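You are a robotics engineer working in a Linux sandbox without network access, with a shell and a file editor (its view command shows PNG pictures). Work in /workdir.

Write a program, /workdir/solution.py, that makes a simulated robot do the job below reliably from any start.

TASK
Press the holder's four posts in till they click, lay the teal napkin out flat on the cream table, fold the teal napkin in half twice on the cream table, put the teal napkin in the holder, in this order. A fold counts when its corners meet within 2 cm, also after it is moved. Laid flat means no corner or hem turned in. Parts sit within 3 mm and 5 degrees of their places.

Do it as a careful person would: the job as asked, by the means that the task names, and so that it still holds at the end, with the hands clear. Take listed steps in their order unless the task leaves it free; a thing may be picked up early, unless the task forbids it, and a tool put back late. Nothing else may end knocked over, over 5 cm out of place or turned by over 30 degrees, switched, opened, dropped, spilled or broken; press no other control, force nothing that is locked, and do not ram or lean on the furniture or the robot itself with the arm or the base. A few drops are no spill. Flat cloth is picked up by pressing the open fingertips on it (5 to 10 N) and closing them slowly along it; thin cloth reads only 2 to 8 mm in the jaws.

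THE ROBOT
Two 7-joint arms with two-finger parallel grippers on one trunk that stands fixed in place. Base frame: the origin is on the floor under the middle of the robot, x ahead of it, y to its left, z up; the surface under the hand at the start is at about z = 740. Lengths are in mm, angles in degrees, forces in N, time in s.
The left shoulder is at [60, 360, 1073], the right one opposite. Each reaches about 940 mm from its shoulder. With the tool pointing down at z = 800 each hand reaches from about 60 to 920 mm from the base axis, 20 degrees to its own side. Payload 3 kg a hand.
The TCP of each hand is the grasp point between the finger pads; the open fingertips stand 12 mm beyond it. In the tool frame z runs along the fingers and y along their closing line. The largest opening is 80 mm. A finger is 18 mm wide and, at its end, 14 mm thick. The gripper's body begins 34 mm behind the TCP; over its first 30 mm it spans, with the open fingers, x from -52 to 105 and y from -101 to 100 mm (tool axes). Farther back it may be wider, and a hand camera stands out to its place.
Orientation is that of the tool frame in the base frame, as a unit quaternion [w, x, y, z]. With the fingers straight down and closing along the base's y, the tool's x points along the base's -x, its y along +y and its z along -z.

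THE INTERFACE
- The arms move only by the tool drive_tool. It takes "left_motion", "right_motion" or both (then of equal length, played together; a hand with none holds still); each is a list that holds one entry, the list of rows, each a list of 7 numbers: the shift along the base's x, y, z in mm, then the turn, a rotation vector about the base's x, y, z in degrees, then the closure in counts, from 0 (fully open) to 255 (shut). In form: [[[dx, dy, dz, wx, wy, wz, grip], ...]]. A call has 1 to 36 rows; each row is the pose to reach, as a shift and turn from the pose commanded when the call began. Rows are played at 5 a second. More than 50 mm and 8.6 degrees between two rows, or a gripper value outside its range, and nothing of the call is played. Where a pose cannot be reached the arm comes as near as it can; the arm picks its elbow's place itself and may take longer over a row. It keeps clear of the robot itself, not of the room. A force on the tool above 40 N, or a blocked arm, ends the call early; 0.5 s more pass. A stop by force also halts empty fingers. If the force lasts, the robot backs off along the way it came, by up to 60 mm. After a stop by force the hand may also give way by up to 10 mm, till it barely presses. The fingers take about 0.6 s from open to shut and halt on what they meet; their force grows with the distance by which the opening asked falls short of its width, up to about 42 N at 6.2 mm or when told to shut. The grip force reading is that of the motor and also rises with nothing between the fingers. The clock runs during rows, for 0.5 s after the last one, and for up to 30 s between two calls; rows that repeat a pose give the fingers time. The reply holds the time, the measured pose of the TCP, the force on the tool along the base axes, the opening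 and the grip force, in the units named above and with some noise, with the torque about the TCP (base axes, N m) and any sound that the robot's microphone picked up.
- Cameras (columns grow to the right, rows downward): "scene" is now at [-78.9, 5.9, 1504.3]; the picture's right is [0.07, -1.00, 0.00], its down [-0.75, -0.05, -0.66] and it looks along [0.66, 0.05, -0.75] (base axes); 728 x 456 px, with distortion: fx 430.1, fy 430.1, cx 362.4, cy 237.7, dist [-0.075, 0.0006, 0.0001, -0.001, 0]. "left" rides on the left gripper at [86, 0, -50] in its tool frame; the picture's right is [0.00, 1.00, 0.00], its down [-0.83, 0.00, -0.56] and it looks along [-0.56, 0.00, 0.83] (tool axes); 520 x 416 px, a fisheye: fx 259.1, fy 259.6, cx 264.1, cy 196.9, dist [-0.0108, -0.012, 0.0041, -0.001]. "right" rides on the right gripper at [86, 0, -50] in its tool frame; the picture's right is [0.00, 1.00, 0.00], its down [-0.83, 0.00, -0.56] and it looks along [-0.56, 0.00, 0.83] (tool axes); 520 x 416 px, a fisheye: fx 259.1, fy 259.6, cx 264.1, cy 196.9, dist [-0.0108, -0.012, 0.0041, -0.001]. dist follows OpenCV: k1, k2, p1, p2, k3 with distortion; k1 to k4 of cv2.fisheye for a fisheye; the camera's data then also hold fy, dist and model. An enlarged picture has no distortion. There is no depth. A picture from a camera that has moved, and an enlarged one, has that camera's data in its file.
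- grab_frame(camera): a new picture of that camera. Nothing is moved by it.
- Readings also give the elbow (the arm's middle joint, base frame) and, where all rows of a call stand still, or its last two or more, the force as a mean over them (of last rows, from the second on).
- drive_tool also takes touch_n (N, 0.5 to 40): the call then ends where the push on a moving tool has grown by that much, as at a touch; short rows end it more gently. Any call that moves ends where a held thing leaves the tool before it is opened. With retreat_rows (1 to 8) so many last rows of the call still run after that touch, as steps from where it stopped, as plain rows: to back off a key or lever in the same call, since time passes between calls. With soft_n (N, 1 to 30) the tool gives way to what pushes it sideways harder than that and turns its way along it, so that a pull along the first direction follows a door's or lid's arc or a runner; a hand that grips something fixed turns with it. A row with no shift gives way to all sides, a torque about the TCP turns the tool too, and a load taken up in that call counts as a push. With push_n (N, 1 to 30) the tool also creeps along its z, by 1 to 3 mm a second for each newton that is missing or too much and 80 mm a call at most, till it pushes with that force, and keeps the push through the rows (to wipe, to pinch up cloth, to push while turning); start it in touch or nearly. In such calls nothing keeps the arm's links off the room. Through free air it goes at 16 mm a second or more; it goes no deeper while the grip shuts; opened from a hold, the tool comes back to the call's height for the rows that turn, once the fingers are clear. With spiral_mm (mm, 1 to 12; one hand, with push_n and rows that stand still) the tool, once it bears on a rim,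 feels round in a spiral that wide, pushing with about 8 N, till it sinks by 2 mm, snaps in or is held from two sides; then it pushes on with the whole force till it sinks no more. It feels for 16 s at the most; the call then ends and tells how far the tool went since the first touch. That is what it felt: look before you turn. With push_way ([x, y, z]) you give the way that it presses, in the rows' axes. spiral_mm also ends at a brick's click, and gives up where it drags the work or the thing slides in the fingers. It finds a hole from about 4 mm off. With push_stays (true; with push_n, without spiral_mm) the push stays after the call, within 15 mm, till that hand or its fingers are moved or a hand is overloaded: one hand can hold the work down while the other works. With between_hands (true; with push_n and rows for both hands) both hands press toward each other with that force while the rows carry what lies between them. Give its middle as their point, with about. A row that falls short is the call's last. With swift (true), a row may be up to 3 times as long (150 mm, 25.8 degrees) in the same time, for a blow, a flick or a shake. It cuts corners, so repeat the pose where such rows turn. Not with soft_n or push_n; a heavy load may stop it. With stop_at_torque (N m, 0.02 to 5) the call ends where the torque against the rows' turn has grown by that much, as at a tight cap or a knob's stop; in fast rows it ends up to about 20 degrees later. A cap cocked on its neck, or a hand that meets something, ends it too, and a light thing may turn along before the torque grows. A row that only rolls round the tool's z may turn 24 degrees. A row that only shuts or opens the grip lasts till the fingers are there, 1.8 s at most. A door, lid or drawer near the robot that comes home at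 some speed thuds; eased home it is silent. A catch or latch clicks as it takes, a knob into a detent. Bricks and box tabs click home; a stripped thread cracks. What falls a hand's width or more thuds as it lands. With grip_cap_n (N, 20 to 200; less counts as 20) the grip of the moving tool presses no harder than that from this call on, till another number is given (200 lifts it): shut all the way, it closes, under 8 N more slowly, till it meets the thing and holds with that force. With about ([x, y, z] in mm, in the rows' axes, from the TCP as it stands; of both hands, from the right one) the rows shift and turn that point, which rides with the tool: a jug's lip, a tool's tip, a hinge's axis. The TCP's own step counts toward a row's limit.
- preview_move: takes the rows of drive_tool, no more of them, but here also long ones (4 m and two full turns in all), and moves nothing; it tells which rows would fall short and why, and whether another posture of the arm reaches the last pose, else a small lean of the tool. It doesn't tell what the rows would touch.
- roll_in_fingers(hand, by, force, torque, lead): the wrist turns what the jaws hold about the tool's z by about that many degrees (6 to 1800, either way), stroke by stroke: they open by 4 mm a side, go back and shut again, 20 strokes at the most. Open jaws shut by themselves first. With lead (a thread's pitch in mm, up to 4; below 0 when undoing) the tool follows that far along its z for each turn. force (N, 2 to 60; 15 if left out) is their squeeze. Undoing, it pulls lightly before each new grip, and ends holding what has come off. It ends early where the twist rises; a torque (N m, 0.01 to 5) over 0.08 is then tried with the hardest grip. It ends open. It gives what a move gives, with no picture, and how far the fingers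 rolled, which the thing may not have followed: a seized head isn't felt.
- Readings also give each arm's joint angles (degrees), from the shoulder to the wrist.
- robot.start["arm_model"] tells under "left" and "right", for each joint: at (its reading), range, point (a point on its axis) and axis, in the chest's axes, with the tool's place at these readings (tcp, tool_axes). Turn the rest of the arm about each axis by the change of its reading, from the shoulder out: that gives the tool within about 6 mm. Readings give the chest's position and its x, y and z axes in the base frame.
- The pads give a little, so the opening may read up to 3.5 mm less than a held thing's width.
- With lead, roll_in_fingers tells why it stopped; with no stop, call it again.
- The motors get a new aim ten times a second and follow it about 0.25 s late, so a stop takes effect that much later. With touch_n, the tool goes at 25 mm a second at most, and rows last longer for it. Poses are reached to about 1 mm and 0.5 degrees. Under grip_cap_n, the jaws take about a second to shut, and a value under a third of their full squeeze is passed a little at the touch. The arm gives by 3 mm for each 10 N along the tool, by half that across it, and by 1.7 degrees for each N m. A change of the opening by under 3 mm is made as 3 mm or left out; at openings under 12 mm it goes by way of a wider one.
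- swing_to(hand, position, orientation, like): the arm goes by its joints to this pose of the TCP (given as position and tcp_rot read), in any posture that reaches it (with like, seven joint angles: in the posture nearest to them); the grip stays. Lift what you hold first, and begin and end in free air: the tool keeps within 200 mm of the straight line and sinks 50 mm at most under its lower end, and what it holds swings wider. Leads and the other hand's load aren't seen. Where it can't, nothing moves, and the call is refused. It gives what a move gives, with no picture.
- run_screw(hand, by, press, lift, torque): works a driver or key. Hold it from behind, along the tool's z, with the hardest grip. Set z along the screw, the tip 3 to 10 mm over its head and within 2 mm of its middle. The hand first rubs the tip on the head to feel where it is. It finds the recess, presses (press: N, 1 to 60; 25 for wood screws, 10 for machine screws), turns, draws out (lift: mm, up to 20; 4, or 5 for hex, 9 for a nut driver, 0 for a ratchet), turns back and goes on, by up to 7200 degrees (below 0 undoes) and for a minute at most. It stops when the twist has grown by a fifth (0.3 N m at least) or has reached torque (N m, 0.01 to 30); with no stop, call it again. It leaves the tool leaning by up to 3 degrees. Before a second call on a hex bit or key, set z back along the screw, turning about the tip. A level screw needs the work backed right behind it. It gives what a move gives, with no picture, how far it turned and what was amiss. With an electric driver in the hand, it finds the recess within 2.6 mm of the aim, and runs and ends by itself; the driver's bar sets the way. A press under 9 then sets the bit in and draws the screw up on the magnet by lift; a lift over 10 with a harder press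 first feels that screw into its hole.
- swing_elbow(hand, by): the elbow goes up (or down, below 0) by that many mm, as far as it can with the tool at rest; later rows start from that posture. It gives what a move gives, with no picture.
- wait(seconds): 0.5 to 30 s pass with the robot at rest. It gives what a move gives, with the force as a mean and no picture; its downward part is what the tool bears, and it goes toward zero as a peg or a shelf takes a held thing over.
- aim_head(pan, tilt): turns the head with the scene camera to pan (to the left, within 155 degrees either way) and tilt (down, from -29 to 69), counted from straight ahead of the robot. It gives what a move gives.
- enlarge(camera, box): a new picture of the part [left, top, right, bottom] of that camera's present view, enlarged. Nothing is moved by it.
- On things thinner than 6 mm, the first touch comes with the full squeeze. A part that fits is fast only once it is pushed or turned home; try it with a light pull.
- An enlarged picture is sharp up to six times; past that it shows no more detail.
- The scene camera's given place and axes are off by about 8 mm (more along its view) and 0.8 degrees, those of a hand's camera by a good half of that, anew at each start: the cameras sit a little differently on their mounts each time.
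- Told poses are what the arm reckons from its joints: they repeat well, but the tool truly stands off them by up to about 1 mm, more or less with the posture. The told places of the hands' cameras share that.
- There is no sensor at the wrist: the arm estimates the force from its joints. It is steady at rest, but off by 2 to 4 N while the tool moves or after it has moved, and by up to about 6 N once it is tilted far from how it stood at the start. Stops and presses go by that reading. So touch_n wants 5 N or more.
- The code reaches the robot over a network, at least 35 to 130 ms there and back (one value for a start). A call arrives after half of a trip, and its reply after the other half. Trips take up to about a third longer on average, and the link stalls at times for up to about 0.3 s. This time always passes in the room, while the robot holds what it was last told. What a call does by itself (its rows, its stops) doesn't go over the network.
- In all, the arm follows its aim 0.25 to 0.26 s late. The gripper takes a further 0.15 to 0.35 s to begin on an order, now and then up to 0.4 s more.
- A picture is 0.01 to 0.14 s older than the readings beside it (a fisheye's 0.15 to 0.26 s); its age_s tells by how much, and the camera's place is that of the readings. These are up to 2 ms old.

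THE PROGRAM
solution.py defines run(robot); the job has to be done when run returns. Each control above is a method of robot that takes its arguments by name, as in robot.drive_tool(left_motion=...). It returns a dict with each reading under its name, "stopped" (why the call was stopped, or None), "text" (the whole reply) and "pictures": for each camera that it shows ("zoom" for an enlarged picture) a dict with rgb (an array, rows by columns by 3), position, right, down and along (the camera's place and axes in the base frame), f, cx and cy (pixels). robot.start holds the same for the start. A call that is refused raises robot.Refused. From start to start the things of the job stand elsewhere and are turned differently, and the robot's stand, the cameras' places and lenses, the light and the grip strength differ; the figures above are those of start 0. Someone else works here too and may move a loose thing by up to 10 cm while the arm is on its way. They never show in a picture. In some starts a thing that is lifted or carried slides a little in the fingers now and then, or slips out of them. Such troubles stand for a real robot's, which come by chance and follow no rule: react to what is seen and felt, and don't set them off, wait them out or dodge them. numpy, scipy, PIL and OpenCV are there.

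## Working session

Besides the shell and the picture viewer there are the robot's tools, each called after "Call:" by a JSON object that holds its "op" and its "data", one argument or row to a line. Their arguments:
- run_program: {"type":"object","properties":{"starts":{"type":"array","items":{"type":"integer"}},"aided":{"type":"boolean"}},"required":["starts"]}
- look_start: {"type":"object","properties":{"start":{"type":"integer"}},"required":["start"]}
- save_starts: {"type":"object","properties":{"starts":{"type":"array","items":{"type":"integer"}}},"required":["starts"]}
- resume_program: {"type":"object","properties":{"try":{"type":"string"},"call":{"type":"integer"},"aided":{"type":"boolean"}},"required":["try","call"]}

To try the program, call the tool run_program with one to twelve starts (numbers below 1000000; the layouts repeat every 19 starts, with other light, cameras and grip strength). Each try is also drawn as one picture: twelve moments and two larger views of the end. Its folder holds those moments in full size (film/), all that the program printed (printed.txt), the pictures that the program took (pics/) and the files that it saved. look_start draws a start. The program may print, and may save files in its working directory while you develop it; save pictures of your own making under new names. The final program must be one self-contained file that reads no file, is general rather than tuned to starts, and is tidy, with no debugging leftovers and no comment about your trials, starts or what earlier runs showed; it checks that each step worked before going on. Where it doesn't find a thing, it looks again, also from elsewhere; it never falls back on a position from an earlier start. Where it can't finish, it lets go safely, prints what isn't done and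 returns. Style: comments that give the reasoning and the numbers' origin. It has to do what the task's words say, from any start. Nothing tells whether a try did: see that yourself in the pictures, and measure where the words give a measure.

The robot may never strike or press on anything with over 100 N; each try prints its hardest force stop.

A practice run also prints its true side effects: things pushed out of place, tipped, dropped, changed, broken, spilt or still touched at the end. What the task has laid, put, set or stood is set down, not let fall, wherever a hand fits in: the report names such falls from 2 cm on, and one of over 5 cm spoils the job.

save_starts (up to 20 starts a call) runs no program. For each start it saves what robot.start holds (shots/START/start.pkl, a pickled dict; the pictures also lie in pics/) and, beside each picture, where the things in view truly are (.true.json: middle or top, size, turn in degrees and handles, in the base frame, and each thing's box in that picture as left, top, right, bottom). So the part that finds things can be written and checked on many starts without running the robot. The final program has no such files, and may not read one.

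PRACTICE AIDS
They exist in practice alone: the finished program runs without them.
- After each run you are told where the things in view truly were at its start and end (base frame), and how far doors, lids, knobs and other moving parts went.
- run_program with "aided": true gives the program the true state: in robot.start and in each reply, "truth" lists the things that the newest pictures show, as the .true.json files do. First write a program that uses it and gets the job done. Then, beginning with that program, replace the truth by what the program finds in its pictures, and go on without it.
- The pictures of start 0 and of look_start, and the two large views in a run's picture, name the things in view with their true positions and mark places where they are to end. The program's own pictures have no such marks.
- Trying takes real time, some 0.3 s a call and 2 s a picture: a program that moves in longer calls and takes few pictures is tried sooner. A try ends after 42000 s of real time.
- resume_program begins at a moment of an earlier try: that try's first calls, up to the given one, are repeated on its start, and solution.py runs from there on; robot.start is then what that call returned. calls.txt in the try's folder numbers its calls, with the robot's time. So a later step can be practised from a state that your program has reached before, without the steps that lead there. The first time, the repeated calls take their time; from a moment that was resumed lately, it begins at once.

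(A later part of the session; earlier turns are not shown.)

```bash
cd /workdir; cat src/x5.py; cat /tmp/ed.py; cat /tmp/off.py; cat /tmp/fl.sh /tmp/mk.sh /tmp/last.sh; cat /tmp/sq2.py; cat src/lg.sh
```

```text
def smooth_out(H, ahead, stack, press=3.0):
    """ahead: toward the edge. The finger on the inner side strokes the flap over."""
    start = H.poses()
    def stop(s, h): return {k: p.moved(at(s * ahead, h)) for k, p in start.items()}
    way = [stop(0, 5), stop(14, 5), stop(26, 10), stop(46, 10), stop(46, 5)]
    H.rig.follow({k: [w[k] for w in way] for k in start}, speed=25)
    gaps(H.rig, 'over', ahead); probe(H, 'over')
    H.press(press, start)
    gaps(H.rig, 'pressed', ahead)
def fold2(n, outline, smooth=True, then=None):
    self = n
    hands, ahead, foot = self.hands, outline.side(180)[0], EDGE_JAWS[2] - 6
    hem = outline.box[:2] - NAPKIN / 2 * ahead
    hem += max(0.0, dist(hem, SHOULDER["right"][:2]) - 760) * ahead
    def lift(hold):
        return [hold.poses(hem + s * ahead, TOUCH_Z + z, wrap(angle_of(ahead), 180)) for s, z in ((245, 185), (228, 112))]
    if self.take_edge(outline, 180, NAPKIN / 2, functools.partial(edge_pinch, layers=2),
                      lambda hold: lift(hold) + self.arc(hold, hem, ahead, foot)):
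        hold = Hold(hands.poses())
        hands.carry(lift(hold), 70)
        probe(hands, "drawn")
        if self.fold_over([], hem, ahead, foot, {hand: hold.gap / 2 + EDGE_INSET[hand] for hand in HANDS}):
            hands.shift(-16 * UP, speed=40)
            hands.press(3.0, HANDS)
            probe(hands, "down")
            hands.work_jaws(66, {h: hands.raked[h] * 33 * heading(pose.yaw + 90) for h, pose in hands.poses().items()})
            gaps(self.rig, 'open', -ahead); probe(hands, 'open')
            if smooth: smooth_out(hands, -ahead, 3)
            hands.shift(25 * UP, speed=60); probe(hands, 'up'); gaps(self.rig, 'up', -ahead)
            if then: then(hands, -ahead)
            hands.rise()
            gaps(self.rig, 'after', -ahead)
def take_one(n, outline, facing, hand, inset, jaws, layers, route, cam_side=1):
    """One hand rakes an edge `inset` from its left end."""
    hands, (out, reach) = n.hands, outline.side(facing)
    along = np.sign(out[0]) * left_of(-out)
    corner = outline.box[:2] + reach * out - NAPKIN / 4 * along
    pinch = Pinch(corner - (jaws / 2 - 6) * out + inset * along, angle_of(along), jaws, -jaws / 2 * out, step=LAYER * layers, tilts=(0, 6, -6, 12, -12))
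    pinches = {hand: pinch}
    poses = hands.plan(pinches, lambda hold: heading(hold.yaws[hand]) @ along * cam_side > 0 and route(hold))
    sights = poses and n.sight(outline, pinches, poses)
    if not sights:
        log('no plan'); return False
    view, shift = sights[hand]
    found = find_corner(view, n.room.cream[hand], corner + shift, -out, along, 26.0)
    log('  end', shift, found and found[0] - corner, found and near_truth(n.rig, found[0], -out, along))
    shift = shift if found is None else found[0] - corner
    held = hands.pinch({hand: poses[hand].moved(at(shift, 0))})
    probe(hands, 'held')
    return held
def fold2_one(n, outline, inset=85.0, smooth=True, hand='left', jaws=52.0):
    self = n
    hands, ahead, foot = self.hands, outline.side(180)[0], jaws - 6
    line = np.sign(ahead[0]) * left_of(ahead); A = wrap(angle_of(ahead), 180)
    hem = outline.box[:2] - NAPKIN / 2 * ahead + (NAPKIN / 4 - inset) * line
    hem += max(0.0, dist(hem, SHOULDER[hand][:2]) - 760) * ahead
    H = lambda poses: Hold(poses, A)
    def lift(hold):
        return [hold.poses(hem + s * ahead, TOUCH_Z + z, A) for s, z in ((245, 185), (228, 112))]
    def route(hold):
        hold.yaws = {h: y - A for h, y in hold.yaws.items()}; hold.angle = A
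        return lift(hold) + self.arc(hold, hem, ahead, foot)
    if take_one(n, outline, 180, hand, inset, jaws, 2, route):
        hold = H(hands.poses())
        hands.carry(lift(hold), 70)
        probe(hands, "drawn")
        for part, speed in ((slice(0, 3), 140), (slice(3, 4), 100)):
            hands.carry(self.arc(hold, hem, ahead, foot)[part], speed, rest=2)
            view = self.room.look(hand); keep(self.room, 'arc', view, hand)
            found = find_corner(view, self.room.cream[hand], hem + inset * line, ahead, -line, 50.0)
            log('  lying', found and ((found[0] - inset * line - hem) @ np.array([ahead, line]).T, near_truth(self.rig, found[0], ahead, -line), round(angle_of(found[1]) - angle_of(-line), 1)))
            if found is not None: hem = found[0] - inset * line
        hands.carry(self.arc(hold, hem, ahead, foot)[4:], 70)
        hands.shift(-16 * UP, speed=40)
        hands.press(3.0, [hand])
        probe(hands, "down"); gaps(self.rig, 'down', -ahead)
        hands.work_jaws(66, {h: hands.raked[h] * 33 * heading(pose.yaw + 90) for h, pose in hands.poses().items()})
        gaps(self.rig, 'open', -ahead); probe(hands, 'open')
        if smooth: smooth_out(hands, -ahead, 3)
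        hands.shift(25 * UP, speed=60); probe(hands, 'up')
        hands.rise()
        gaps(self.rig, 'after', -ahead)
def fold2_s(n, outline, jaws=52.0, pat=False, over=0.0):
    self = n
    hands, ahead, foot = self.hands, -outline.side(180)[0], jaws - 6
    A = wrap(angle_of(ahead), 180); hang = NAPKIN - foot
    hem = self.spot - 120 * ahead
    marks = ((-50, hang - 28), (25, hang - 72), (NAPKIN / 2 + 38, hang - NAPKIN / 2 - 58))
    def lead(hold):
        return next((s for s in (-140, -120, -100) if hold.poses(hem + s * ahead, TOUCH_Z + hang + 35, A)), -80)
    def run_up(hold):
        return [hold.poses(hem + s * ahead, TOUCH_Z + z, A) for s, z in ((lead(hold), hang + 8), *marks)]
    def lift(hold):
        return hold.lift_way(hem + lead(hold) * ahead, TOUCH_Z + hang + 35, A)
    def route(hold):
        r = lift(hold) + run_up(hold) + self.arc(hold, hem, ahead, foot)
        log('  route', [int(bool(x)) for x in r], lead(hold))
        return r
    if self.take_edge(outline, 180, NAPKIN / 2, functools.partial(edge_pinch, layers=2), route):
        hold = Hold(hands.poses())
        hands.carry(lift(hold), 120, rest=5)
        probe(hands, "hang"); keep(self.room, 'hang', self.rig.look('scene'))
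        if self.fold_over(run_up(hold), hem, ahead, foot - over, {hand: hold.gap / 2 + EDGE_INSET[hand] for hand in HANDS}):
            hands.shift(-16 * UP, speed=40)
            hands.press(3.0, HANDS)
            probe(hands, "down")
            hands.work_jaws(66, {h: -hands.raked[h] * 33 * heading(pose.yaw + 90) for h, pose in hands.poses().items()})
            gaps(self.rig, 'open', -ahead); probe(hands, 'open')
            hands.shift(25 * UP, speed=60); probe(hands, 'up')
            hands.rise()
            gaps(self.rig, 'after', -ahead)
def bend_back(H, out, back=65.0, lift=35.0, low=7.0, drop=12.0):
    """The hands are 25 over the pressed flap, jaws 66, the near finger's face at the flap's edge."""
    rig = H.rig
    def move(s, z, **o): return rig.go({h: Pose(at(p.p[:2] + s * out, TOUCH_Z + z + dip(p.tilt) - TIP), p.yaw, p.lean) for h, p in H.poses().items()}, **o)
    move(-22 - 11, 30, opening=44.0, speed=60)
    move(0, low, speed=40, rest=1)
    probe(H, 'astride')
    steps = {h: [(p.moved(at(-22 * t * out, 0)), 44 * (1 - t)) for t in [*np.linspace(0, 1, 9)[1:], 1, 1, 1]] for h, p in H.poses().items()}
    rig.play(steps)
    probe(H, 'regrip')
    move(-12, low + lift, speed=50)
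    move(-back + 12, low + lift, speed=50, rest=2)
    probe(H, 'back')
    move(back - 12, low + lift, speed=50)
    move(12, low + drop, speed=40, rest=1)
    probe(H, 'forth'); gaps(rig, 'forth', out)
    steps = {h: [(p.moved(at(25 * t * out, 0)), 50 * t) for t in [*np.linspace(0, 1, 7)[1:], 1, 1]] for h, p in H.poses().items()}
    rig.play(steps)
    probe(H, 'loose'); gaps(rig, 'loose', out)
LAYS["crease"] = (165.0, 165.0, ((55, 32), (22, 9), (0, 8)))
def fold2_c(n, outline, jaws=72.0, insets=(10, 14), push=7.0, tilt=None, true=True, lay=True):
    global PINCH_PUSH
    hands, rig = n.hands, n.rig
    ahead = -outline.side(180)[0]; line = left_of(ahead); A = angle_of(ahead)
    mid = outline.box[:2]
    pinches = {h: Pinch(mid + SIDE[h] * (outline.width / 2 - i) * line, A + 90, jaws, tilts=(0, 6, 12, -6) if tilt is None or h == 'right' else (tilt,)) for h, i in zip(HANDS, insets)}
    end = mid - 10 * ahead
    def route(hold):
        return heading(hold.yaws['left'] + hold.angle) @ line < 0 and sum(n.lay_way(hold, end, A, 'crease', 1), [])
    poses = hands.plan(pinches, route)
    sights = poses and n.sight(outline, pinches, poses)
    if not sights: log('no plan'); return
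    C = corners(rig)[:, :2]
    shifts = {h: s for h, (_, s) in sights.items()}
    if true:
        for h in HANDS:
            shifts[h] = shifts[h] + ((C.mean(0) - pinches[h].place - shifts[h]) @ ahead) * ahead
    poses = shifted(poses, shifts)
    log('  corners', [((c - poses['left'].p[:2]) @ np.array([ahead, line]).T).round().astype(int).tolist() for c in C])
    PINCH_PUSH = push
    hands.pinch(poses); probe(hands, 'held')
    hands.shift(30 * UP, speed=60); probe(hands, 'lifted')
    if not lay: return
    up, down = n.lay_way(Hold(hands.poses()), end, A, 'crease', 1)
    hands.carry(up, 120, rest=4); probe(hands, 'hang')
    hands.carry(down, 90); probe(hands, 'down')
    hands.let_go(); gaps(rig, 'after', ahead)
def fold2_d(n, outline, jaws=52.0, tilt=15, drag=16.0, edge=4.0, right=14, push=7.0, lay=True, rj=None):
    global PINCH_PUSH
    hands, rig = n.hands, n.rig
    ahead = -outline.side(180)[0]; line = left_of(ahead); A = angle_of(ahead)
    mid = outline.box[:2]
    pinches = {h: Pinch(mid + SIDE[h] * (outline.width / 2 - i) * line, A + 90, jaws, tilts=(0, 6, 12, -6) if h == 'right' else (tilt,)) for h, i in zip(HANDS, (10, right))}
    end = mid - 10 * ahead
    def route(hold):
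        return heading(hold.yaws['left'] + hold.angle) @ line < 0 and sum(n.lay_way(hold, end, A, 'crease', 1), [])
    poses = hands.plan(pinches, route)
    sights = poses and n.sight(outline, pinches, poses)
    if not sights: log('no plan'); return
    C = corners(rig)[:, :2]
    shifts = {h: s for h, (_, s) in sights.items()}
    for h in HANDS:
        shifts[h] = shifts[h] + ((C.mean(0) - pinches[h].place - shifts[h]) @ ahead) * ahead
    poses = shifted(poses, shifts)
    def side(view, p):
        grid = level_grid(p, -line, ahead, (-40, 40), (-35, 35))
        cloth = cloth_in(view, n.room.cream['left'], grid)
        return p - (np.median(cloth.argmax(0)) / 2 - 40) * line
    rim = side(sights['left'][0], poses['left'].p[:2]); log('  rim', (rim - poses['left'].p[:2]) @ line)
    if drag:
        p = poses['left']; p = Pose(at(rim - 10 * line, p.p[2] + 8), p.yaw, p.lean)
        rig.go({'right': rig.pose('right').moved(at(-40 * line, 0))})
        hands.descend({'left': p}); hands.press(3.0, ['left'])
        rig.play({'left': [(rig.pose('left').moved(at(-drag * t * line, 0)), jaws) for t in [*np.linspace(0, 1, 7)[1:], 1]]}, push_n=3.0, push_way=STRAIGHT_DOWN)
        hands.shift(20 * UP, ['left'], speed=60)
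        rig.go({'left': poses['left'].at_height(830)}, rest=2)
        view = n.room.look('left'); keep(n.room, 'dragged', view, 'left')
        rim = side(view, poses['left'].p[:2]); log('  rim', (rim - poses['left'].p[:2]) @ line)
    p = poses['left']; low = TIP * math.sin(math.radians(tilt)) - 9 * math.cos(math.radians(tilt))
    poses['left'] = Pose(at(p.p[:2] + ((rim - p.p[:2]) @ line - edge + low) * line, p.p[2]), p.yaw, p.lean)
    rig.go({h: q.at_height(850) for h, q in poses.items()})
    PINCH_PUSH = push
    hands.descend({h: q.moved(10 * UP) for h, q in poses.items()}); hands.press(push, HANDS); probe(hands, 'on')
    hands.work_jaws(0.0, {h: np.zeros(2) for h in HANDS}, push)
    hands.raked = dict.fromkeys(HANDS, 0)
    hands.shift(20 * UP, speed=60); probe(hands, 'held')
    if not lay: return
    up, down = n.lay_way(Hold(hands.poses()), end, A, 'crease', 1)
    hands.carry(up, 120, rest=4); probe(hands, 'hang')
    hands.carry(down, 90); probe(hands, 'down')
    hands.let_go(); gaps(rig, 'after', ahead)
def sub(path, old, new, cnt=1):
    t=open(path).read()
    assert t.count(old)>=1, (path, old[:60])
    open(path,'w').write(t.replace(old,new) if cnt==0 else t.replace(old,new,cnt))
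def between(path, a, b, new):
    t=open(path).read(); i=t.index(a); j=t.index(b,i) if b else len(t)
    open(path,'w').write(t[:i]+new+t[j:])
A,B,C,D,E_,F,G=['/workdir/src/%s.py'%n for n in('a_core','b_vision','c_room','d_posts','e_shape','f_cloth','g_napkin')]
import sys,pickle,numpy as np
sys.path.insert(0,'/workdir/src')
from dev import load_mod
m=load_mod()
def room_for(run):
    s=pickle.load(open(f'/workdir/runs/{run}/state.pkl','rb'))
    r=m.Room.__new__(m.Room); r.__dict__.update(s); r.in_block=[]
    class R:
        def pose(self,h): return m.PARK[h]
        def can_follow(self,w): return True
    r.rig=R(); return r
#!/bin/bash
for r in "$@"; do echo "== $r"; awk '/^SEE/{for(i=1;i<=NF;i++) if($i=="open"){printf "%s%s ", ($2=="s0"?"":$2":"), $(i+1)}} /^ move/{printf "[%s%s%s] ",$2,($2=="tip"?substr($4,3,1):""),($3<0?"-":"")} /blocked/{printf "BLK "} /^FLAT/{printf "FLAT "} /flipped/{printf "FLIP "} /misfit/{printf "mis%s ",$2} /set down/{printf "SD "} /^  short/{printf "sh "} /hover failed/{printf "HF "} END{print ""}' $r/log.txt; done
#!/bin/bash
# usage: mk.sh STATE_RUN helper.py <<< body
cd /workdir; { cat src/$2; cat; } > src/z99.py; python3 src/build.py z99.py state=$1
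#!/bin/bash
cd /workdir; date; r=$(ls runs | tail -1); src/lg.sh runs/$r ${3:-1,50} 200; tail -5 runs/$r/printed.txt; [ -n "$1" ] && python3 /tmp/sq2.py ${2:-6 0.95} $r:$1
import sys,pickle,cv2,numpy as np
# usage: sq2.py cols scale run:i,j,k ... : crops round the fingers
cols,sc=int(sys.argv[1]),float(sys.argv[2]); out=[]
for a in sys.argv[3:]:
  r,idx=a.split(':'); D=pickle.load(open(f'/workdir/runs/{r}/seen.pkl','rb'))
  for i in (idx.split(',') if idx[0].isdigit() else [i for i,d in enumerate(D) if d['tag'] in idx.split(',')]):
    d=D[int(i)]; im=d['picture']['rgb'][...,::-1]
    if d['camera']!='scene': im=im[70:330,114:414]
    im=cv2.resize(im,(int(300*sc),int(260*sc)),interpolation=cv2.INTER_AREA if sc<1 or d['camera']=='scene' else cv2.INTER_CUBIC)
    im=np.clip(255*(im/255.)**.6,0,255).astype(np.uint8)
    cv2.putText(im,f"{r.split('start')[1]} {i} {d['tag']} {d['camera'][0]}",(3,13),0,.45,(0,0,255),1); out.append(im)
while len(out)%cols: out.append(out[0]*0)
cv2.imwrite('/workdir/v/a.png',np.vstack([np.hstack(out[k:k+cols]) for k in range(0,len(out),cols)]))
#!/bin/bash
# usage: lg.sh RUNDIR [sed range | -N for tail] [width] [extra grep -v]
f() { grep -v "ELBOW\|   holder \[\|mounts\|   block \[\|   post \[\|as was asked\|   bar \|   lying \[${4:+\|$4}" $1/log.txt | sed 's/; the commanded pose.*{/ {/; s/stopped in //; s/ lean \[ *-\?0\.[0-9]* *-\?0\.[0-9]* *\]//g; s/np.float64//g; s/array//g; s/\.0\b//g; s/  */ /g' | cut -c1-${3:-150}; }
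if [[ $2 == -* ]]; then f "$@" | tail $2; else f "$@" | sed -n "${2:-1,40}p"; fi
```

```bash
cd /workdir; grep -n "^def \|^class " src/b_vision.py; sed -n '/^def seen/,/^def cream_of/p;/^def tints/,/^def find_table/p' src/b_vision.py | head -70; grep -n "heap_aside\|Hands\|slide_holder\|STRAIGHT_DOWN =\|refind_holder\|Outline" src/d_posts.py; cat src/dev.py | head -40
```

```text
19:def tints(view, cream=np.zeros(3), blur=0.7):
30:def seen(view, points, margin=4):
41:def cream_of(view, area):
48:def best_rectangle(chart, score, size, angles, rim=0.0):
67:def find_table(view, cream):
76:def box_edges(view, feature, pose, size, top_z, reach, light=None):
100:def fit_box(view, feature, pose, size, top_z, reaches, slack, light=None):
119:def find_holder(view, cream, table, loaded=False):
138:def find_hole(view, guess, reach):
162:def holes_in(view, holder):
175:def fit_mounts(sightings, holder):
192:def post_contrast(view, colours, feet, axes, sunk=0.0):
217:def find_upright_post(view, cream, guess, foot_z, reach):
231:def yellowness(colours):
236:def find_lying_post(view, cream, guess, level):
256:def find_beech_bar(view, cream, table, known):
276:def beech_map(view, cream):
282:def find_block(view, cream, table, holder):
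292:def refine_block(view, cream, pose):
def tints(view, cream=np.zeros(3), blur=0.7):
    """Log red/green, log green/blue and log brightness, each less the table's own value.

    Ratios hardly change in shadow, and taking the table as zero removes a camera's
    colour cast. In the first, teal is under -0.3, beech near 0.17, the holder near 0.35.
    """
    logs = np.log(cv2.GaussianBlur(view.rgb.astype(np.float32), (0, 0), blur) + 4.0)
    out = np.dstack([logs[..., 0] - logs[..., 1], logs[..., 1] - logs[..., 2], logs[..., 1]])
    return (out - cream).astype(np.float32)


def seen(view, points, margin=4):
def seen(view, points, margin=4):
    """Which points fall into the picture; a hand camera's own fingers and dark rim are left out."""
    """Which points fall into the picture; a hand camera's own fingers and dark rim are left out."""
    uv = view.project(points)
    uv = view.project(points)
    inside = np.all((uv > margin) & (uv < view.size - margin), axis=-1)
    inside = np.all((uv > margin) & (uv < view.size - margin), axis=-1)
    if view.picture.get("model") == "fisheye":
    if view.picture.get("model") == "fisheye":
        xy = (uv - view.middle) / view.focal
        xy = (uv - view.middle) / view.focal
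        # The fingertips begin 0.25 rad under the axis; the lens is dark beyond 1.05 rad.
        # The fingertips begin 0.25 rad under the axis; the lens is dark beyond 1.05 rad.
        inside &= (xy[..., 1] < 0.24) & (np.linalg.norm(xy, axis=-1) < 1.0)
        inside &= (xy[..., 1] < 0.24) & (np.linalg.norm(xy, axis=-1) < 1.0)
    return inside
    return inside




def cream_of(view, area):
def cream_of(view, area):
    """The table's tints in this camera: it fills most of that area, so the median is its own."""
    chart = Chart(np.mean(area, 0), 500.0, 8.0)
    grid = chart.grid(TABLE_Z)
    return np.median(view.sample(grid, tints(view))[chart.mask(area) & seen(view, grid)], axis=0)


def best_rectangle(chart, score, size, angles, rim=0.0):
    """The pose at which a rectangle covers the most score, and its mean score there.

    With a rim, the score in a band that wide round it counts against it.
    """
    best = (-np.inf, None)
    half = math.ceil((math.hypot(*size) / 2 + 1.5 * rim) / chart.step) * chart.step
    stencil = Chart((0, 0), half, chart.step)
    for angle in angles:
        inner = stencil.mask(placed(rectangle(*size), (0, 0, angle)))
        band = stencil.mask(placed(rectangle(size[0] + 2 * rim, size[1] + 2 * rim), (0, 0, angle))) & ~inner
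        kernel = inner / inner.sum() - band / max(band.sum(), 1)
        fit = cv2.filter2D(score.astype(np.float32), -1, kernel.astype(np.float32), borderType=cv2.BORDER_CONSTANT)
        _, value, _, cell = cv2.minMaxLoc(fit)
        if value > best[0]:
            best = (value, np.array([*chart.places(cell), angle]))
    return best[1], best[0]


def find_table(view, cream):
4:STRAIGHT_DOWN = [0.0, 0.0, -1.0]
157:            room.slide_holder(room.holder + at(60 * unit(room.holder[:2] - post[:2]), 0), 20, 20)
262:        outline = Outline(self.room.look_from(HEAD_AIMS[0]), self.room.cream["scene"], self.room.table, TABLE_Z + 10)
266:        Hands(self.room).heap_aside(outline, [] if places is None else places)
278:        room.refind_holder()
406:                self.room.refind_holder()
434:            room.slide_holder(np.r_[places[best], room.holder[2]], 25, 45)
445:                room.slide_holder(np.r_[within_reach("right", room.holder, 620.0), room.holder[2]], 20, 20)
import sys,glob,json,pickle,os
sys.path.insert(0,'/workdir/src')
import numpy as np, cv2
def load_mod():
    import types
    m=types.ModuleType('sol')
    src='\n'.join(open(p).read() for p in sorted(glob.glob('/workdir/src/[a-y]_*.py')))
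    open('/tmp/sol_dev.py','w').write(src)
    exec(compile(src,'/tmp/sol_dev.py','exec'),m.__dict__); m.log=lambda *a: (print(*a) if os.environ.get('V') else None)
    return m
def pic(path):
    path=path[:-4] if path.endswith('.png') else path
    p=json.load(open(path+'.json'))
    for k in ('position','right','down','along','dist'):
        if k in p: p[k]=np.array(p[k],float)
    p['rgb']=cv2.imread(path+'.png')[...,::-1].copy(); return p
def sheet(ims,cols,W=None,name='a'):
    out=[]
    for im in ims:
        im=np.asarray(im)
        if im.dtype==bool: im=im.astype(np.uint8)*255
        if im.ndim==2: im=np.dstack([im]*3)
        im=np.clip(im,0,255).astype(np.uint8)
        if W: im=cv2.resize(im,None,fx=W/im.shape[1],fy=W/im.shape[1],interpolation=cv2.INTER_AREA)
        out.append(im)
    H=max(i.shape[0] for i in out); Wd=max(i.shape[1] for i in out)
    o=np.zeros((H*((len(out)+cols-1)//cols),Wd*cols,3),np.uint8)
    for k,im in enumerate(out): o[k//cols*H:k//cols*H+im.shape[0],k%cols*Wd:k%cols*Wd+im.shape[1]]=im
    cv2.imwrite(f'/workdir/v/{name}.png',o[...,::-1])
from layouts import layout, rect
import re
def mounts(d):
    l=[x for x in open(d+'/log.txt') if 'mounts' in x][0]
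    return {c:np.array([float(v) for v in re.findall(r'-?[\d.]+',s)]) for c,s in re.findall(r"'(\w+)': array\(\[([^\]]*)\]",l)}
```

```bash
cd /workdir; mkdir -p bak/c13; cp src/[a-h]_*.py bak/c13/; cat > /tmp/e1.py <<'EOF'
import sys; sys.path.insert(0,'/tmp')
from ed import *
# ---------- e_shape
between(E_,'        # The sixteenth largest patch','        for label in range(1, count + 1):','''        # Each patch as a share of a cell; the erosion takes 0.07 off it.
        shares = np.r_[0, np.bincount(labels.ravel())[1:]] * (self.chart.step / CELL) ** 2
        self.shares, self.cells = ndimage.maximum_filter(shares[labels], 9), -np.sort(-np.r_[shares, np.zeros(16)])
''')
between(E_,'        for label in range(1, count + 1):','            box = cv2.minAreaRect(cell)','''        for label in np.flatnonzero((shares > 0.55) & (shares < 1.25)):
            cell = self.chart.places(np.argwhere(labels == label)[:, ::-1]).astype(np.float32)
''')
sub(E_,'labels, count = ndimage.label(ndimage.binary_erosion(self.teal & self.mask))','labels = ndimage.label(ndimage.binary_erosion(self.teal & self.mask))[0]')
sub(E_,'''    def corners(self):
''','''    def wholeness(self, a, b):
        """The least share of a cell along the side from a to b: about 0.9 where that is a hem lying flat."""
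        inward = unit(left_of(b - a))
        places = np.linspace(a, b, 9)[1::2] + 45 * np.sign(inward @ (self.middle - a)) * inward
        return ndimage.map_coordinates(self.shares, self.chart.cells(places).T[::-1], order=0).min()

    def corners(self):
''')
between(E_,'    def bordered_way','    def shift_to','')
between(E_,'def find_tip(view','def find_corner','''def find_tip(view, cream, place, out):
    """The cloth's outermost point near a place, and its width 14 mm behind that; or None."""
    grid = level_grid(place, out, left_of(out), (-70, 70), (-70, 70))
    cloth = cloth_in(view, cream, grid)
    end = max(np.flatnonzero(cloth.sum(1) > 2), default=0)
    if not 28 <= end < len(cloth) - 1 or not cloth[end - 6].any():
        return None
    return grid[end - 6][cloth[end - 6]].mean(0)[:2] + 3 * out, cloth[end - 28].sum() * 0.5


def edge_points(cloth, visible, lines):
    """(line, first point with cloth) for those lines of a grid on which bare table is seen before it."""
    lines = lines[lines < len(cloth)]
    first = cloth[lines].argmax(1)
    return np.c_[lines, first][(first > 20) & visible[lines, first - 20]]


def find_edge(view, cream, guess, inward):
    """How far inward of a guess the cloth's edge lies; or None."""
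    grid = level_grid(guess, left_of(inward), inward, (-35, 35), (-45, 45))
    points = edge_points(cloth_in(view, cream, grid), seen(view, grid), np.arange(0, len(grid), 4))
    return np.median(points[:, 1]) / 2 - 45 if len(points) > 12 else None


''')
between(E_,'''
    def edge(cloth, visible, lines):''','    hem = edge(cloth.T','')
sub(E_,'= edge(cloth','= edge_points(cloth',0)

# ---------- c_room
between(C,'    def mind_elbow','    def park','''    def mind_elbow(self, hand):
        """Untwists the left arm when its elbow, some 70 mm thick, strays toward the wall."""
        if hand == "left" and self.rig.now["left_elbow"][1] > self.table[1] + TABLE_SIZE[1] / 2 - 115:
            self.untwist(0.0)

    def untwist(self, inward):
        """Swivels the left elbow to so many degrees inward of its arm's upright plane."""
        pose, joints = self.rig.pose("left"), list(self.rig.now["left_joint angles"])
        joints[0], joints[2] = -bearing("left", pose.p) - inward, inward
        j = self.rig.now["left_joint angles"][2]  # DEV
        self.rig.swing("left", pose, joints)
        log("      untwist", j, self.rig.now["left_joint angles"][2])  # DEV

''')
between(C,'    def refind_holder','        raise Trouble("the holder is no longer','''    def refind_holder(self, post=None):
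        """The holder's pose anew from the head. Its holes keep their numbers, or go by a post's (number, place)."""
        self.park()
        for aim, loaded in itertools.product(HEAD_AIMS, (False, True)):
            holder = find_holder(self.look_from(aim), self.cream["scene"], self.table, loaded)
            if holder is not None:
                angle = self.holder[2]
                if post and min(dist(hole, post[1]) for hole in placed(HOLES, holder)) < 15:
                    angle += wrap(angle_of(post[1] - holder[:2]) - angle_of(HOLES[post[0]]) - angle)
                self.holder = np.r_[holder[:2], angle + wrap(holder[2] - angle, 90)]
                return
''')
sub(C,'''        for _ in range(6 if len(self.seated) > 1 else 2):     # by one post it can hardly be turned
            self.refind_holder()
''','''        self.refind_holder()
        for _ in range(6 if len(self.seated) > 1 else 2):     # by one post it can hardly be turned
''')
sub(C,'            hand, start, end = move\n            if self.grip_post(hand, start, POST_FOOT_Z):','            (hand, k, start, end), post = move, None\n            if self.grip_post(hand, start, POST_FOOT_Z):')
sub(C,'''                self.let_go_post(hand)
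        return False

    def holder_move''','''                post = (k, self.rig.pose(hand).p[:2]) if self.holds_post(hand) else None
                self.let_go_post(hand)
            self.refind_holder(post)
        return False

    def holder_move''')
sub(C,'"""(hand, pose at a post, pose at that post\'s goal), or None.','"""(hand, a post\'s number, pose at that post, pose at its goal), or None.')
sub(C,'return (hand, *ends)','return (hand, k, *ends)')

# ---------- f_cloth
between(F,'EDGE_INSET = ','LAYER = ','')
between(F,'HOLDING = ','TOUCH_Z','HOLDING = (0.9, 9.0)        # one layer reads about 1.8 in the jaws and four 4.5; empty ones up to 0.7\n')
between(F,'# A brush, as','class Hold','''# A brush, as (way out from a corner's tip, fingertips over the table): high enough to turn a
# standing flap of 16 mm over by its tip, and then down on that flap.
BRUSH = ((-40, 6), (-12, 9), (12, 9), (12, 1))


class Pinch:
    """Where open jaws come down on the cloth, and the angle across which they close; if `free`, others will do.

    The hand shifts by `sweep` as they close; at half the jaws' width one finger stands still and the other rakes.
    If that one is on the bare table, `step` is the thickness of the cloth under the first.
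    A pinch that has to be exact names the `corner` (place, way inward, way along) by which it is set.
    """

    def __init__(self, place, angle, jaws=PINCH_JAWS, sweep=(0.0, 0.0), free=False, step=0.0, corner=None,
                 tilts=(0, 6, -6, 12, -15, 22, -28)):
        self.place, self.angle, self.jaws, self.free = np.array(place), angle, jaws, free
        self.sweep, self.step, self.corner, self.tilts = np.array(sweep), step, corner, tilts

    def roll(self, opening):
        """The lean that keeps both fingertips down at that opening."""
        return math.degrees(self.step / (max(opening, 12.0) + FINGER[1])) * unit(self.sweep)


def hem_pinch(corner, inward, along):
    """Rakes a single corner along its hem, so that no more than a short foot is left beyond the fingers."""
    return Pinch(corner + HEM_INSET * inward + (PINCH_JAWS / 2 + HEM_FOOT) * along, angle_of(inward),
                 sweep=PINCH_JAWS / 2 * along, corner=(corner, inward, along))


def edge_pinch(corner, inward, along):
    """Pushes the edge of four layers up against a finger that pins them; a pinch on top would take only one."""
    jaws = 66.0     # a shorter span would not buckle
    return Pinch(corner + (jaws / 2 - 6) * inward + 17 * along, angle_of(along), jaws, jaws / 2 * inward,
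                 step=4 * LAYER, corner=(corner, inward, along), tilts=range(-5, 21, 5))


def arm_line(hand, pose):
    """Points along an arm from above its hand to its elbow."""
    wrist, z = wrist_of(hand, pose), pose.rot[:, 2]
    joints = pose.p - 150 * z, pose.p - WRIST_BACK * z, wrist, elbow_of(hand, wrist)
    return np.vstack([np.linspace(a, b, 12) for a, b in zip(joints, joints[1:])])


''')
between(F,'class Hold','def shifted','''class Hold:
    """The hands that hold the cloth, moving as one body. Its angle is square to the line between them;
    a single hand turns and leans with its arm."""

    def __init__(self, poses):
        places = [poses[hand].p[:2] for hand in HANDS if hand in poses]
        self.middle, self.gap = np.mean(places, 0), dist(places[0], places[-1])
        self.angle = wrap(angle_of(places[0] - places[-1]) - 90) if self.gap else bearing(*poses, self.middle)
        self.yaws = {hand: pose.yaw - self.angle for hand, pose in poses.items()}
        # Hands that stand close keep their lean along that line, which holds their wrists apart.
        self.splays = {hand: pose.lean @ heading(self.angle + 90) if 0 < self.gap < 220 else 0.0 for hand, pose in poses.items()}

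    def poses(self, middle, z, angle=0.0):
        """The hands' poses there, leaning along that angle as little as their reach allows; or None."""
        angle = angle if self.gap else bearing(*self.yaws, middle)
        ahead = heading(angle)
        places = {hand: middle + SIDE[hand] * self.gap / 2 * left_of(ahead) for hand in self.yaws}
        # Where a wrist runs out of turn, it twists the cloth a little.
        yaws = {hand: np.clip(np.clip(yaw + angle, *(bearing(hand, places[hand]) + 0.99 * np.array(ROLL_RANGE[hand]))),
                              yaw + angle - 20, yaw + angle + 20) for hand, yaw in self.yaws.items()}
        for lean in (0, 8, -8, 16, -16, 24, -24, 32, -32, 40, -40, 48, 56):
            poses = {hand: Pose(at(places[hand], z), yaws[hand], lean * ahead + self.splays[hand] * left_of(ahead))
                     for hand in places}
            if all(reaches(hand, pose) for hand, pose in poses.items()):
                return poses
        return None

    def lift_way(self, middle, z, angle=0.0):
        """Up by 200 mm at the most, and on in an even turn to that place."""
        low = min(z, TOUCH_Z + 200)
        return [self.poses(self.middle + t * (middle - self.middle), low + t * (z - low),
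                           self.angle + t * (angle - self.angle)) for t in np.linspace(0, 1, 5)]


''')
between(F,'    @staticmethod\n    def apart','    def approach','''    @staticmethod
    def apart(poses):
        """Whether the hands' bodies keep 8 mm between them, and the arms as much as the robot wants."""
        if len(poses) == 2 and spatial.distance.cdist(*itertools.starmap(arm_line, poses.items())).min() < 180:
            return False
        body = np.vstack([np.reshape(np.meshgrid(*map(np.linspace, low, high, (4, 9, 3))), (3, -1)).T
                          for low, high in HAND_BOXES])
        return all(np.linalg.norm(own - np.clip(own, low, high), axis=1).min() > 8
                   for own in ((one.p + body @ one.rot.T - other.p) @ other.rot
                               for one, other in itertools.permutations(poses.values(), 2))
                   for low, high in HAND_BOXES)

    def passable(self, way):
        """Whether shut hands may stand at each of a list of {hand: pose}."""
        return all(way) and all(all(self.room.clear(hand, pose, 0.0) for hand, pose in poses.items()) and self.apart(poses)
                                for poses in way)

    def stances(self, hand, pinch):
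        """(cost, pose) of the best ways in which a hand can make that pinch."""
        out = []
        for turn in np.arange(-360, 361, 22.5 if pinch.free else 180):
            yaw = wrap(pinch.angle, 180) + turn
            poses = (tilted(at(pinch.place, self.room.level_at(pinch.place) + dip(tilt)), yaw, tilt) for tilt in pinch.tilts)
            # With the wrist nearly straight the arm misjudges its push, by as much as 60 N.
            poses = (pose for pose in poses if self.room.clear(hand, pose, pinch.jaws)
                     and wrist_bend(hand, pose) > (24 if pinch.free else 18))
            out += [(0.3 * abs(wrap(turn, 90)) + abs(pose.tilt) ** 1.1 + 0.1 * abs(yaw - bearing(hand, pinch.place))
                     + 20 * (wrist_bend(hand, pose) < 24), pose)
                    for pose in itertools.islice(poses, 1 if pinch.free else None)]
        return sorted(out, key=lambda option: option[0])[:7 if pinch.free else None]

''')
sub(F,'''            way = self.apart(list(poses.values())) and route(Hold(poses))
            if way and all(way) and all(self.room.clear(hand, pose, 0.0) for stop in way for hand, pose in stop.items()):
''','''            way = self.apart(poses) and route(Hold(poses))
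            if way and self.passable(way):
''')
sub(F,'        return self.rig.width(hand) > HOLDING','        return HOLDING[0] < self.rig.width(hand) < HOLDING[1]')
sub(F,'''    def hover(self, pinches, poses):''','''    def untwist(self):
        """Rows twist the left arm bit by bit, which would send its elbow to the wall once the hand is drawn in."""
        if "left" in self.pinches and self.rig.now["left_joint angles"][2] < -8:
            self.room.untwist(9.0)

    def hover(self, pinches, poses):''')
sub(F,'''        for hand in poses:
            self.room.mind_elbow(hand)
        return all(dist''','''        self.untwist()
        return all(dist''')
between(F,'    def carry(self','    def draw_taut','''    def carry(self, way, speed, rest=1):
        """Takes the hands through a list of {hand: pose}; True if they get to its end and still hold.

        A call also ends early where a part of the cloth slips or an elbow has to dodge, so it goes on from there.
        """
        way = list(filter(None, way))
        for _ in range(4 if way else 0):
            way = [self.poses()] + way
            reply = self.rig.follow({h: [poses[h] for poses in way[1:]] for h in self.pinches}, speed, rest=rest)
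            now = self.poses()
            if all(dist(now[h].p, way[-1][h].p) < 8 for h in now) or not all(map(self.holds, now)):
                if not all(map(self.holds, now)): log("  lost", now, [self.rig.width(h) for h in now])  # DEV
                return all(map(self.holds, now))
            log("  short", now, [l for l in reply["text"].splitlines() if "out of reach" in l])  # DEV
            leg = np.argmin([sum(dist(a[h].p, now[h].p) + dist(now[h].p, b[h].p) - dist(a[h].p, b[h].p) for h in now)
                             for a, b in zip(way, way[1:])])
            if "blocked" in str(reply["stopped"]) or max(np.linalg.norm(self.rig.force(hand)) for hand in now) > 25:
                self.rig.go({h: pose.blend(way[leg][h], 40 / max(dist(pose.p, way[leg][h].p), 40)) for h, pose in now.items()})
                self.room.mind_elbow("left")
                break
            way = way[leg + 1:]
        return False

''')
between(F,'    def set_down','    def rise','''    def set_down(self):
        """Where a carry has ended early, one hand keeps the cloth and takes it down to the middle of the lane."""
        high = [h for h, pose in self.poses().items() if self.holds(h) and pose.p[2] > self.room.level_at(pose.p) + TIP + 40]
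        if high:
            hand = max(high, key=HANDS.index)
            log("  set down", self.poses())  # DEV
            if self.pinches.pop(OTHER[hand], None):
                self.rig.set_jaws([OTHER[hand]], PINCH_JAWS)
                self.room.park([OTHER[hand]])
            spot = np.array([self.room.table[0] - 20, self.room.lane])
            goal = self.room.pose_at(hand, at(within_reach(hand, spot, 730.0), OVER_POSTS))
            self.room.travel(hand, goal, TOUCH_Z + 250, speed=150)
            self.descend({hand: goal.at_height(self.room.level_at(goal.p) + TIP + 14)})

''')
sub(F,'        self.pinches = pinches\n        jaws','        self.pinches = dict(pinches)\n        jaws')
sub(F,'hold.poses(place, TOUCH_Z + z, 0) for place','hold.poses(place, TOUCH_Z + z) for place')
sub(F,'Pinch(place, 0, 56.0, slack=90)','Pinch(place, 0, 56.0, free=True)')
between(F,'    def stroke','    def brush','''    def stroke(self, place, out):
        """(hand, pose to look from, poses of a brush outward over a corner); or None.

        The camera stands over the cloth, since from outside a flap that stands up would look like the point.
        """
        strokes = []
        for hand, tilt, turn in itertools.product(HANDS, (0, 12, -15, 22, -28), range(-180, 181, 15)):
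            yaw = bearing(hand, place) + turn
            cost = abs(tilt) + 0.05 * abs(turn) - 10 * SIDE[hand] * out[1] - 25 * min(heading(yaw) @ out, 0.3)
            strokes.append((cost, hand, yaw, tilt))
        for _, hand, yaw, tilt in sorted(strokes):
            way = [tilted(at(place + step * out, TABLE_Z + dip(tilt) + gap), yaw, tilt) for step, gap in BRUSH]
            lookout = tilted(at(place - 70 * out + (50 - tilt) * heading(yaw), TRAVEL_Z), yaw, tilt)
            if (all(self.room.clear(hand, pose, 0.0) for pose in (way[0], way[-1], lookout))
                    and all(reaches(hand, pose.at_height(TRAVEL_Z + 55)) for pose in (way[0], lookout))):
                return hand, lookout, way
        return None

''')
sub(A,'from scipy import ndimage, optimize, stats','from scipy import ndimage, optimize, spatial, stats')
between(A,'    def raise_elbow','    def wait','')
sub(A,'        return reply\n\n    def width','        if self.now["time_s"] > CAP: raise SystemError("cap")  # DEV\n        return reply\n\n    def width')
sub(A,'def log(*a)','CAP = 1e9  # DEV\ndef log(*a)')
EOF
python3 /tmp/e1.py; grep -n "raise_elbow\|contextlib" src/[a-h]_*.py; sed -n 150,162p src/d_posts.py; sed -n 255,282p src/d_posts.py;  sed -n 425,464p src/d_posts.py
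```

```text
src/a_core.py:1:import contextlib
                    self.rig.set_jaws([hand], jaws, rows=6)
                    self.rig.go({hand: self.rig.pose(hand).at_height(TRAVEL_Z)}, speed=100)
                return
        self.fumbles += 1
        if level == TABLE_Z and np.abs(own_places(post, room.holder)).max() > HOLDER_SIDE / 2 + 90:
            raise Trouble("a post has rolled to where no hand gets at it")
        if room.seated and level == TABLE_Z:
            room.slide_holder(room.holder + at(60 * unit(room.holder[:2] - post[:2]), 0), 20, 20)

    def take_lying(self, post, level):
        """One hand takes a lying post by its foot and offers the ball to the other, which is returned."""
        # The ball must point away from the camera, where the hand's body is short.
        grips = self.lying_grips(post, level, [(12.0 - POST_LENGTH / 2, 0.0)], range(-30, 31, 10), (0, 12, -15, -28), POST_JAWS)
        return self.seek() if self.uncover() else None

    def uncover(self, places=None, margin=0.0):
        """Takes the napkin away if it lies at any of those places, or wherever it lies; once for each post."""
        if self.uncovered:
            return False
        self.room.park()
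        outline = Outline(self.room.look_from(HEAD_AIMS[0]), self.room.cream["scene"], self.room.table, TABLE_Z + 10)
        if not outline.found or places is not None and max(map(outline.depth, places)) < -margin:
            return False
        self.uncovered = True
        Hands(self.room).heap_aside(outline, [] if places is None else places)
        self.rig.wait(4)    # a post may be rolling off it
        self.room.refind_block()
        return True

    def take_loose(self, hole):
        """Takes the post that was stood for the other hand, or seeks one that has fallen or been moved."""
        stood, self.stood, self.offset = self.stood, None, None
        if stood is not None:
            return self.take_upright(stood, TABLE_Z, hole)
        room = self.room
        self.rig.wait(6)    # a fallen post rolls on for some seconds
        room.refind_holder()
        room.refind_block()
        found = self.seek()
        if found is None:   # it is not on the table, so it may have dropped back into its seat
            self.loose, self.searches = False, self.searches + 1
        room = self.room
        room.park()
        chart, bare = room.bare_table()
        turn = (0, 0, room.holder[2])
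        outline = Chart((0, 0), 200.0, chart.step).mask(placed(rectangle(HOLDER_SIDE, HOLDER_SIDE), turn))
        places = np.vstack([room.holder[:2], chart.grid(0)[ndimage.binary_erosion(bare, outline)][:, :2]])
        beyond = sum(np.linalg.norm(places + hole - SHOULDER["left"][:2], axis=1) > 735 for hole in placed(HOLES[empty], turn))
        best = np.argmin(1000 * beyond + np.linalg.norm(places - room.holder[:2], axis=1))
        if best:
            room.slide_holder(np.r_[places[best], room.holder[2]], 25, 45)

    def next_hole(self):
        """The farthest empty hole within reach. Only the left hand reaches the block, so it saves a change of hands."""
        room = self.room
        for hands in (HANDS[:1], HANDS, HANDS, HANDS):
            empty = sorted(set(range(4)) - room.seated, key=lambda k: -dist(placed(HOLES[k], room.holder), SHOULDER["left"][:2]))
            for hand, hole in itertools.product(hands, empty):
                if self.reached_by(hand, hole):
                    return hole
            if len(hands) == 2:     # 620 mm from the shoulder, every hole lies within the 765 that a hand reaches upright
                room.slide_holder(np.r_[within_reach("right", room.holder, 620.0), room.holder[2]], 20, 20)
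            elif room.seated and not self.loose:
                self.draw_near(empty)
        raise Trouble("a hole of the holder is out of reach")

    def run(self):
        for _ in range(28):     # a post takes one round, two if it changes hands, more if it slips
            hole = self.next_hole()
            hand = self.take_loose(hole) if self.loose else self.take_from_block()
            if hand is None:
                continue
            self.loose = not (self.reached_by(hand, hole, self.rig.pose(hand).tilt) and self.insert(hand, hole))
            if len(self.room.seated) == 4:
                self.room.in_block = []
                return
            if self.loose and self.room.holds_post(hand):
                self.stand(hand)
            if not self.loose and hand == "right":
                self.room.park([hand])
        raise Trouble("a post was lost or would not go in")
```

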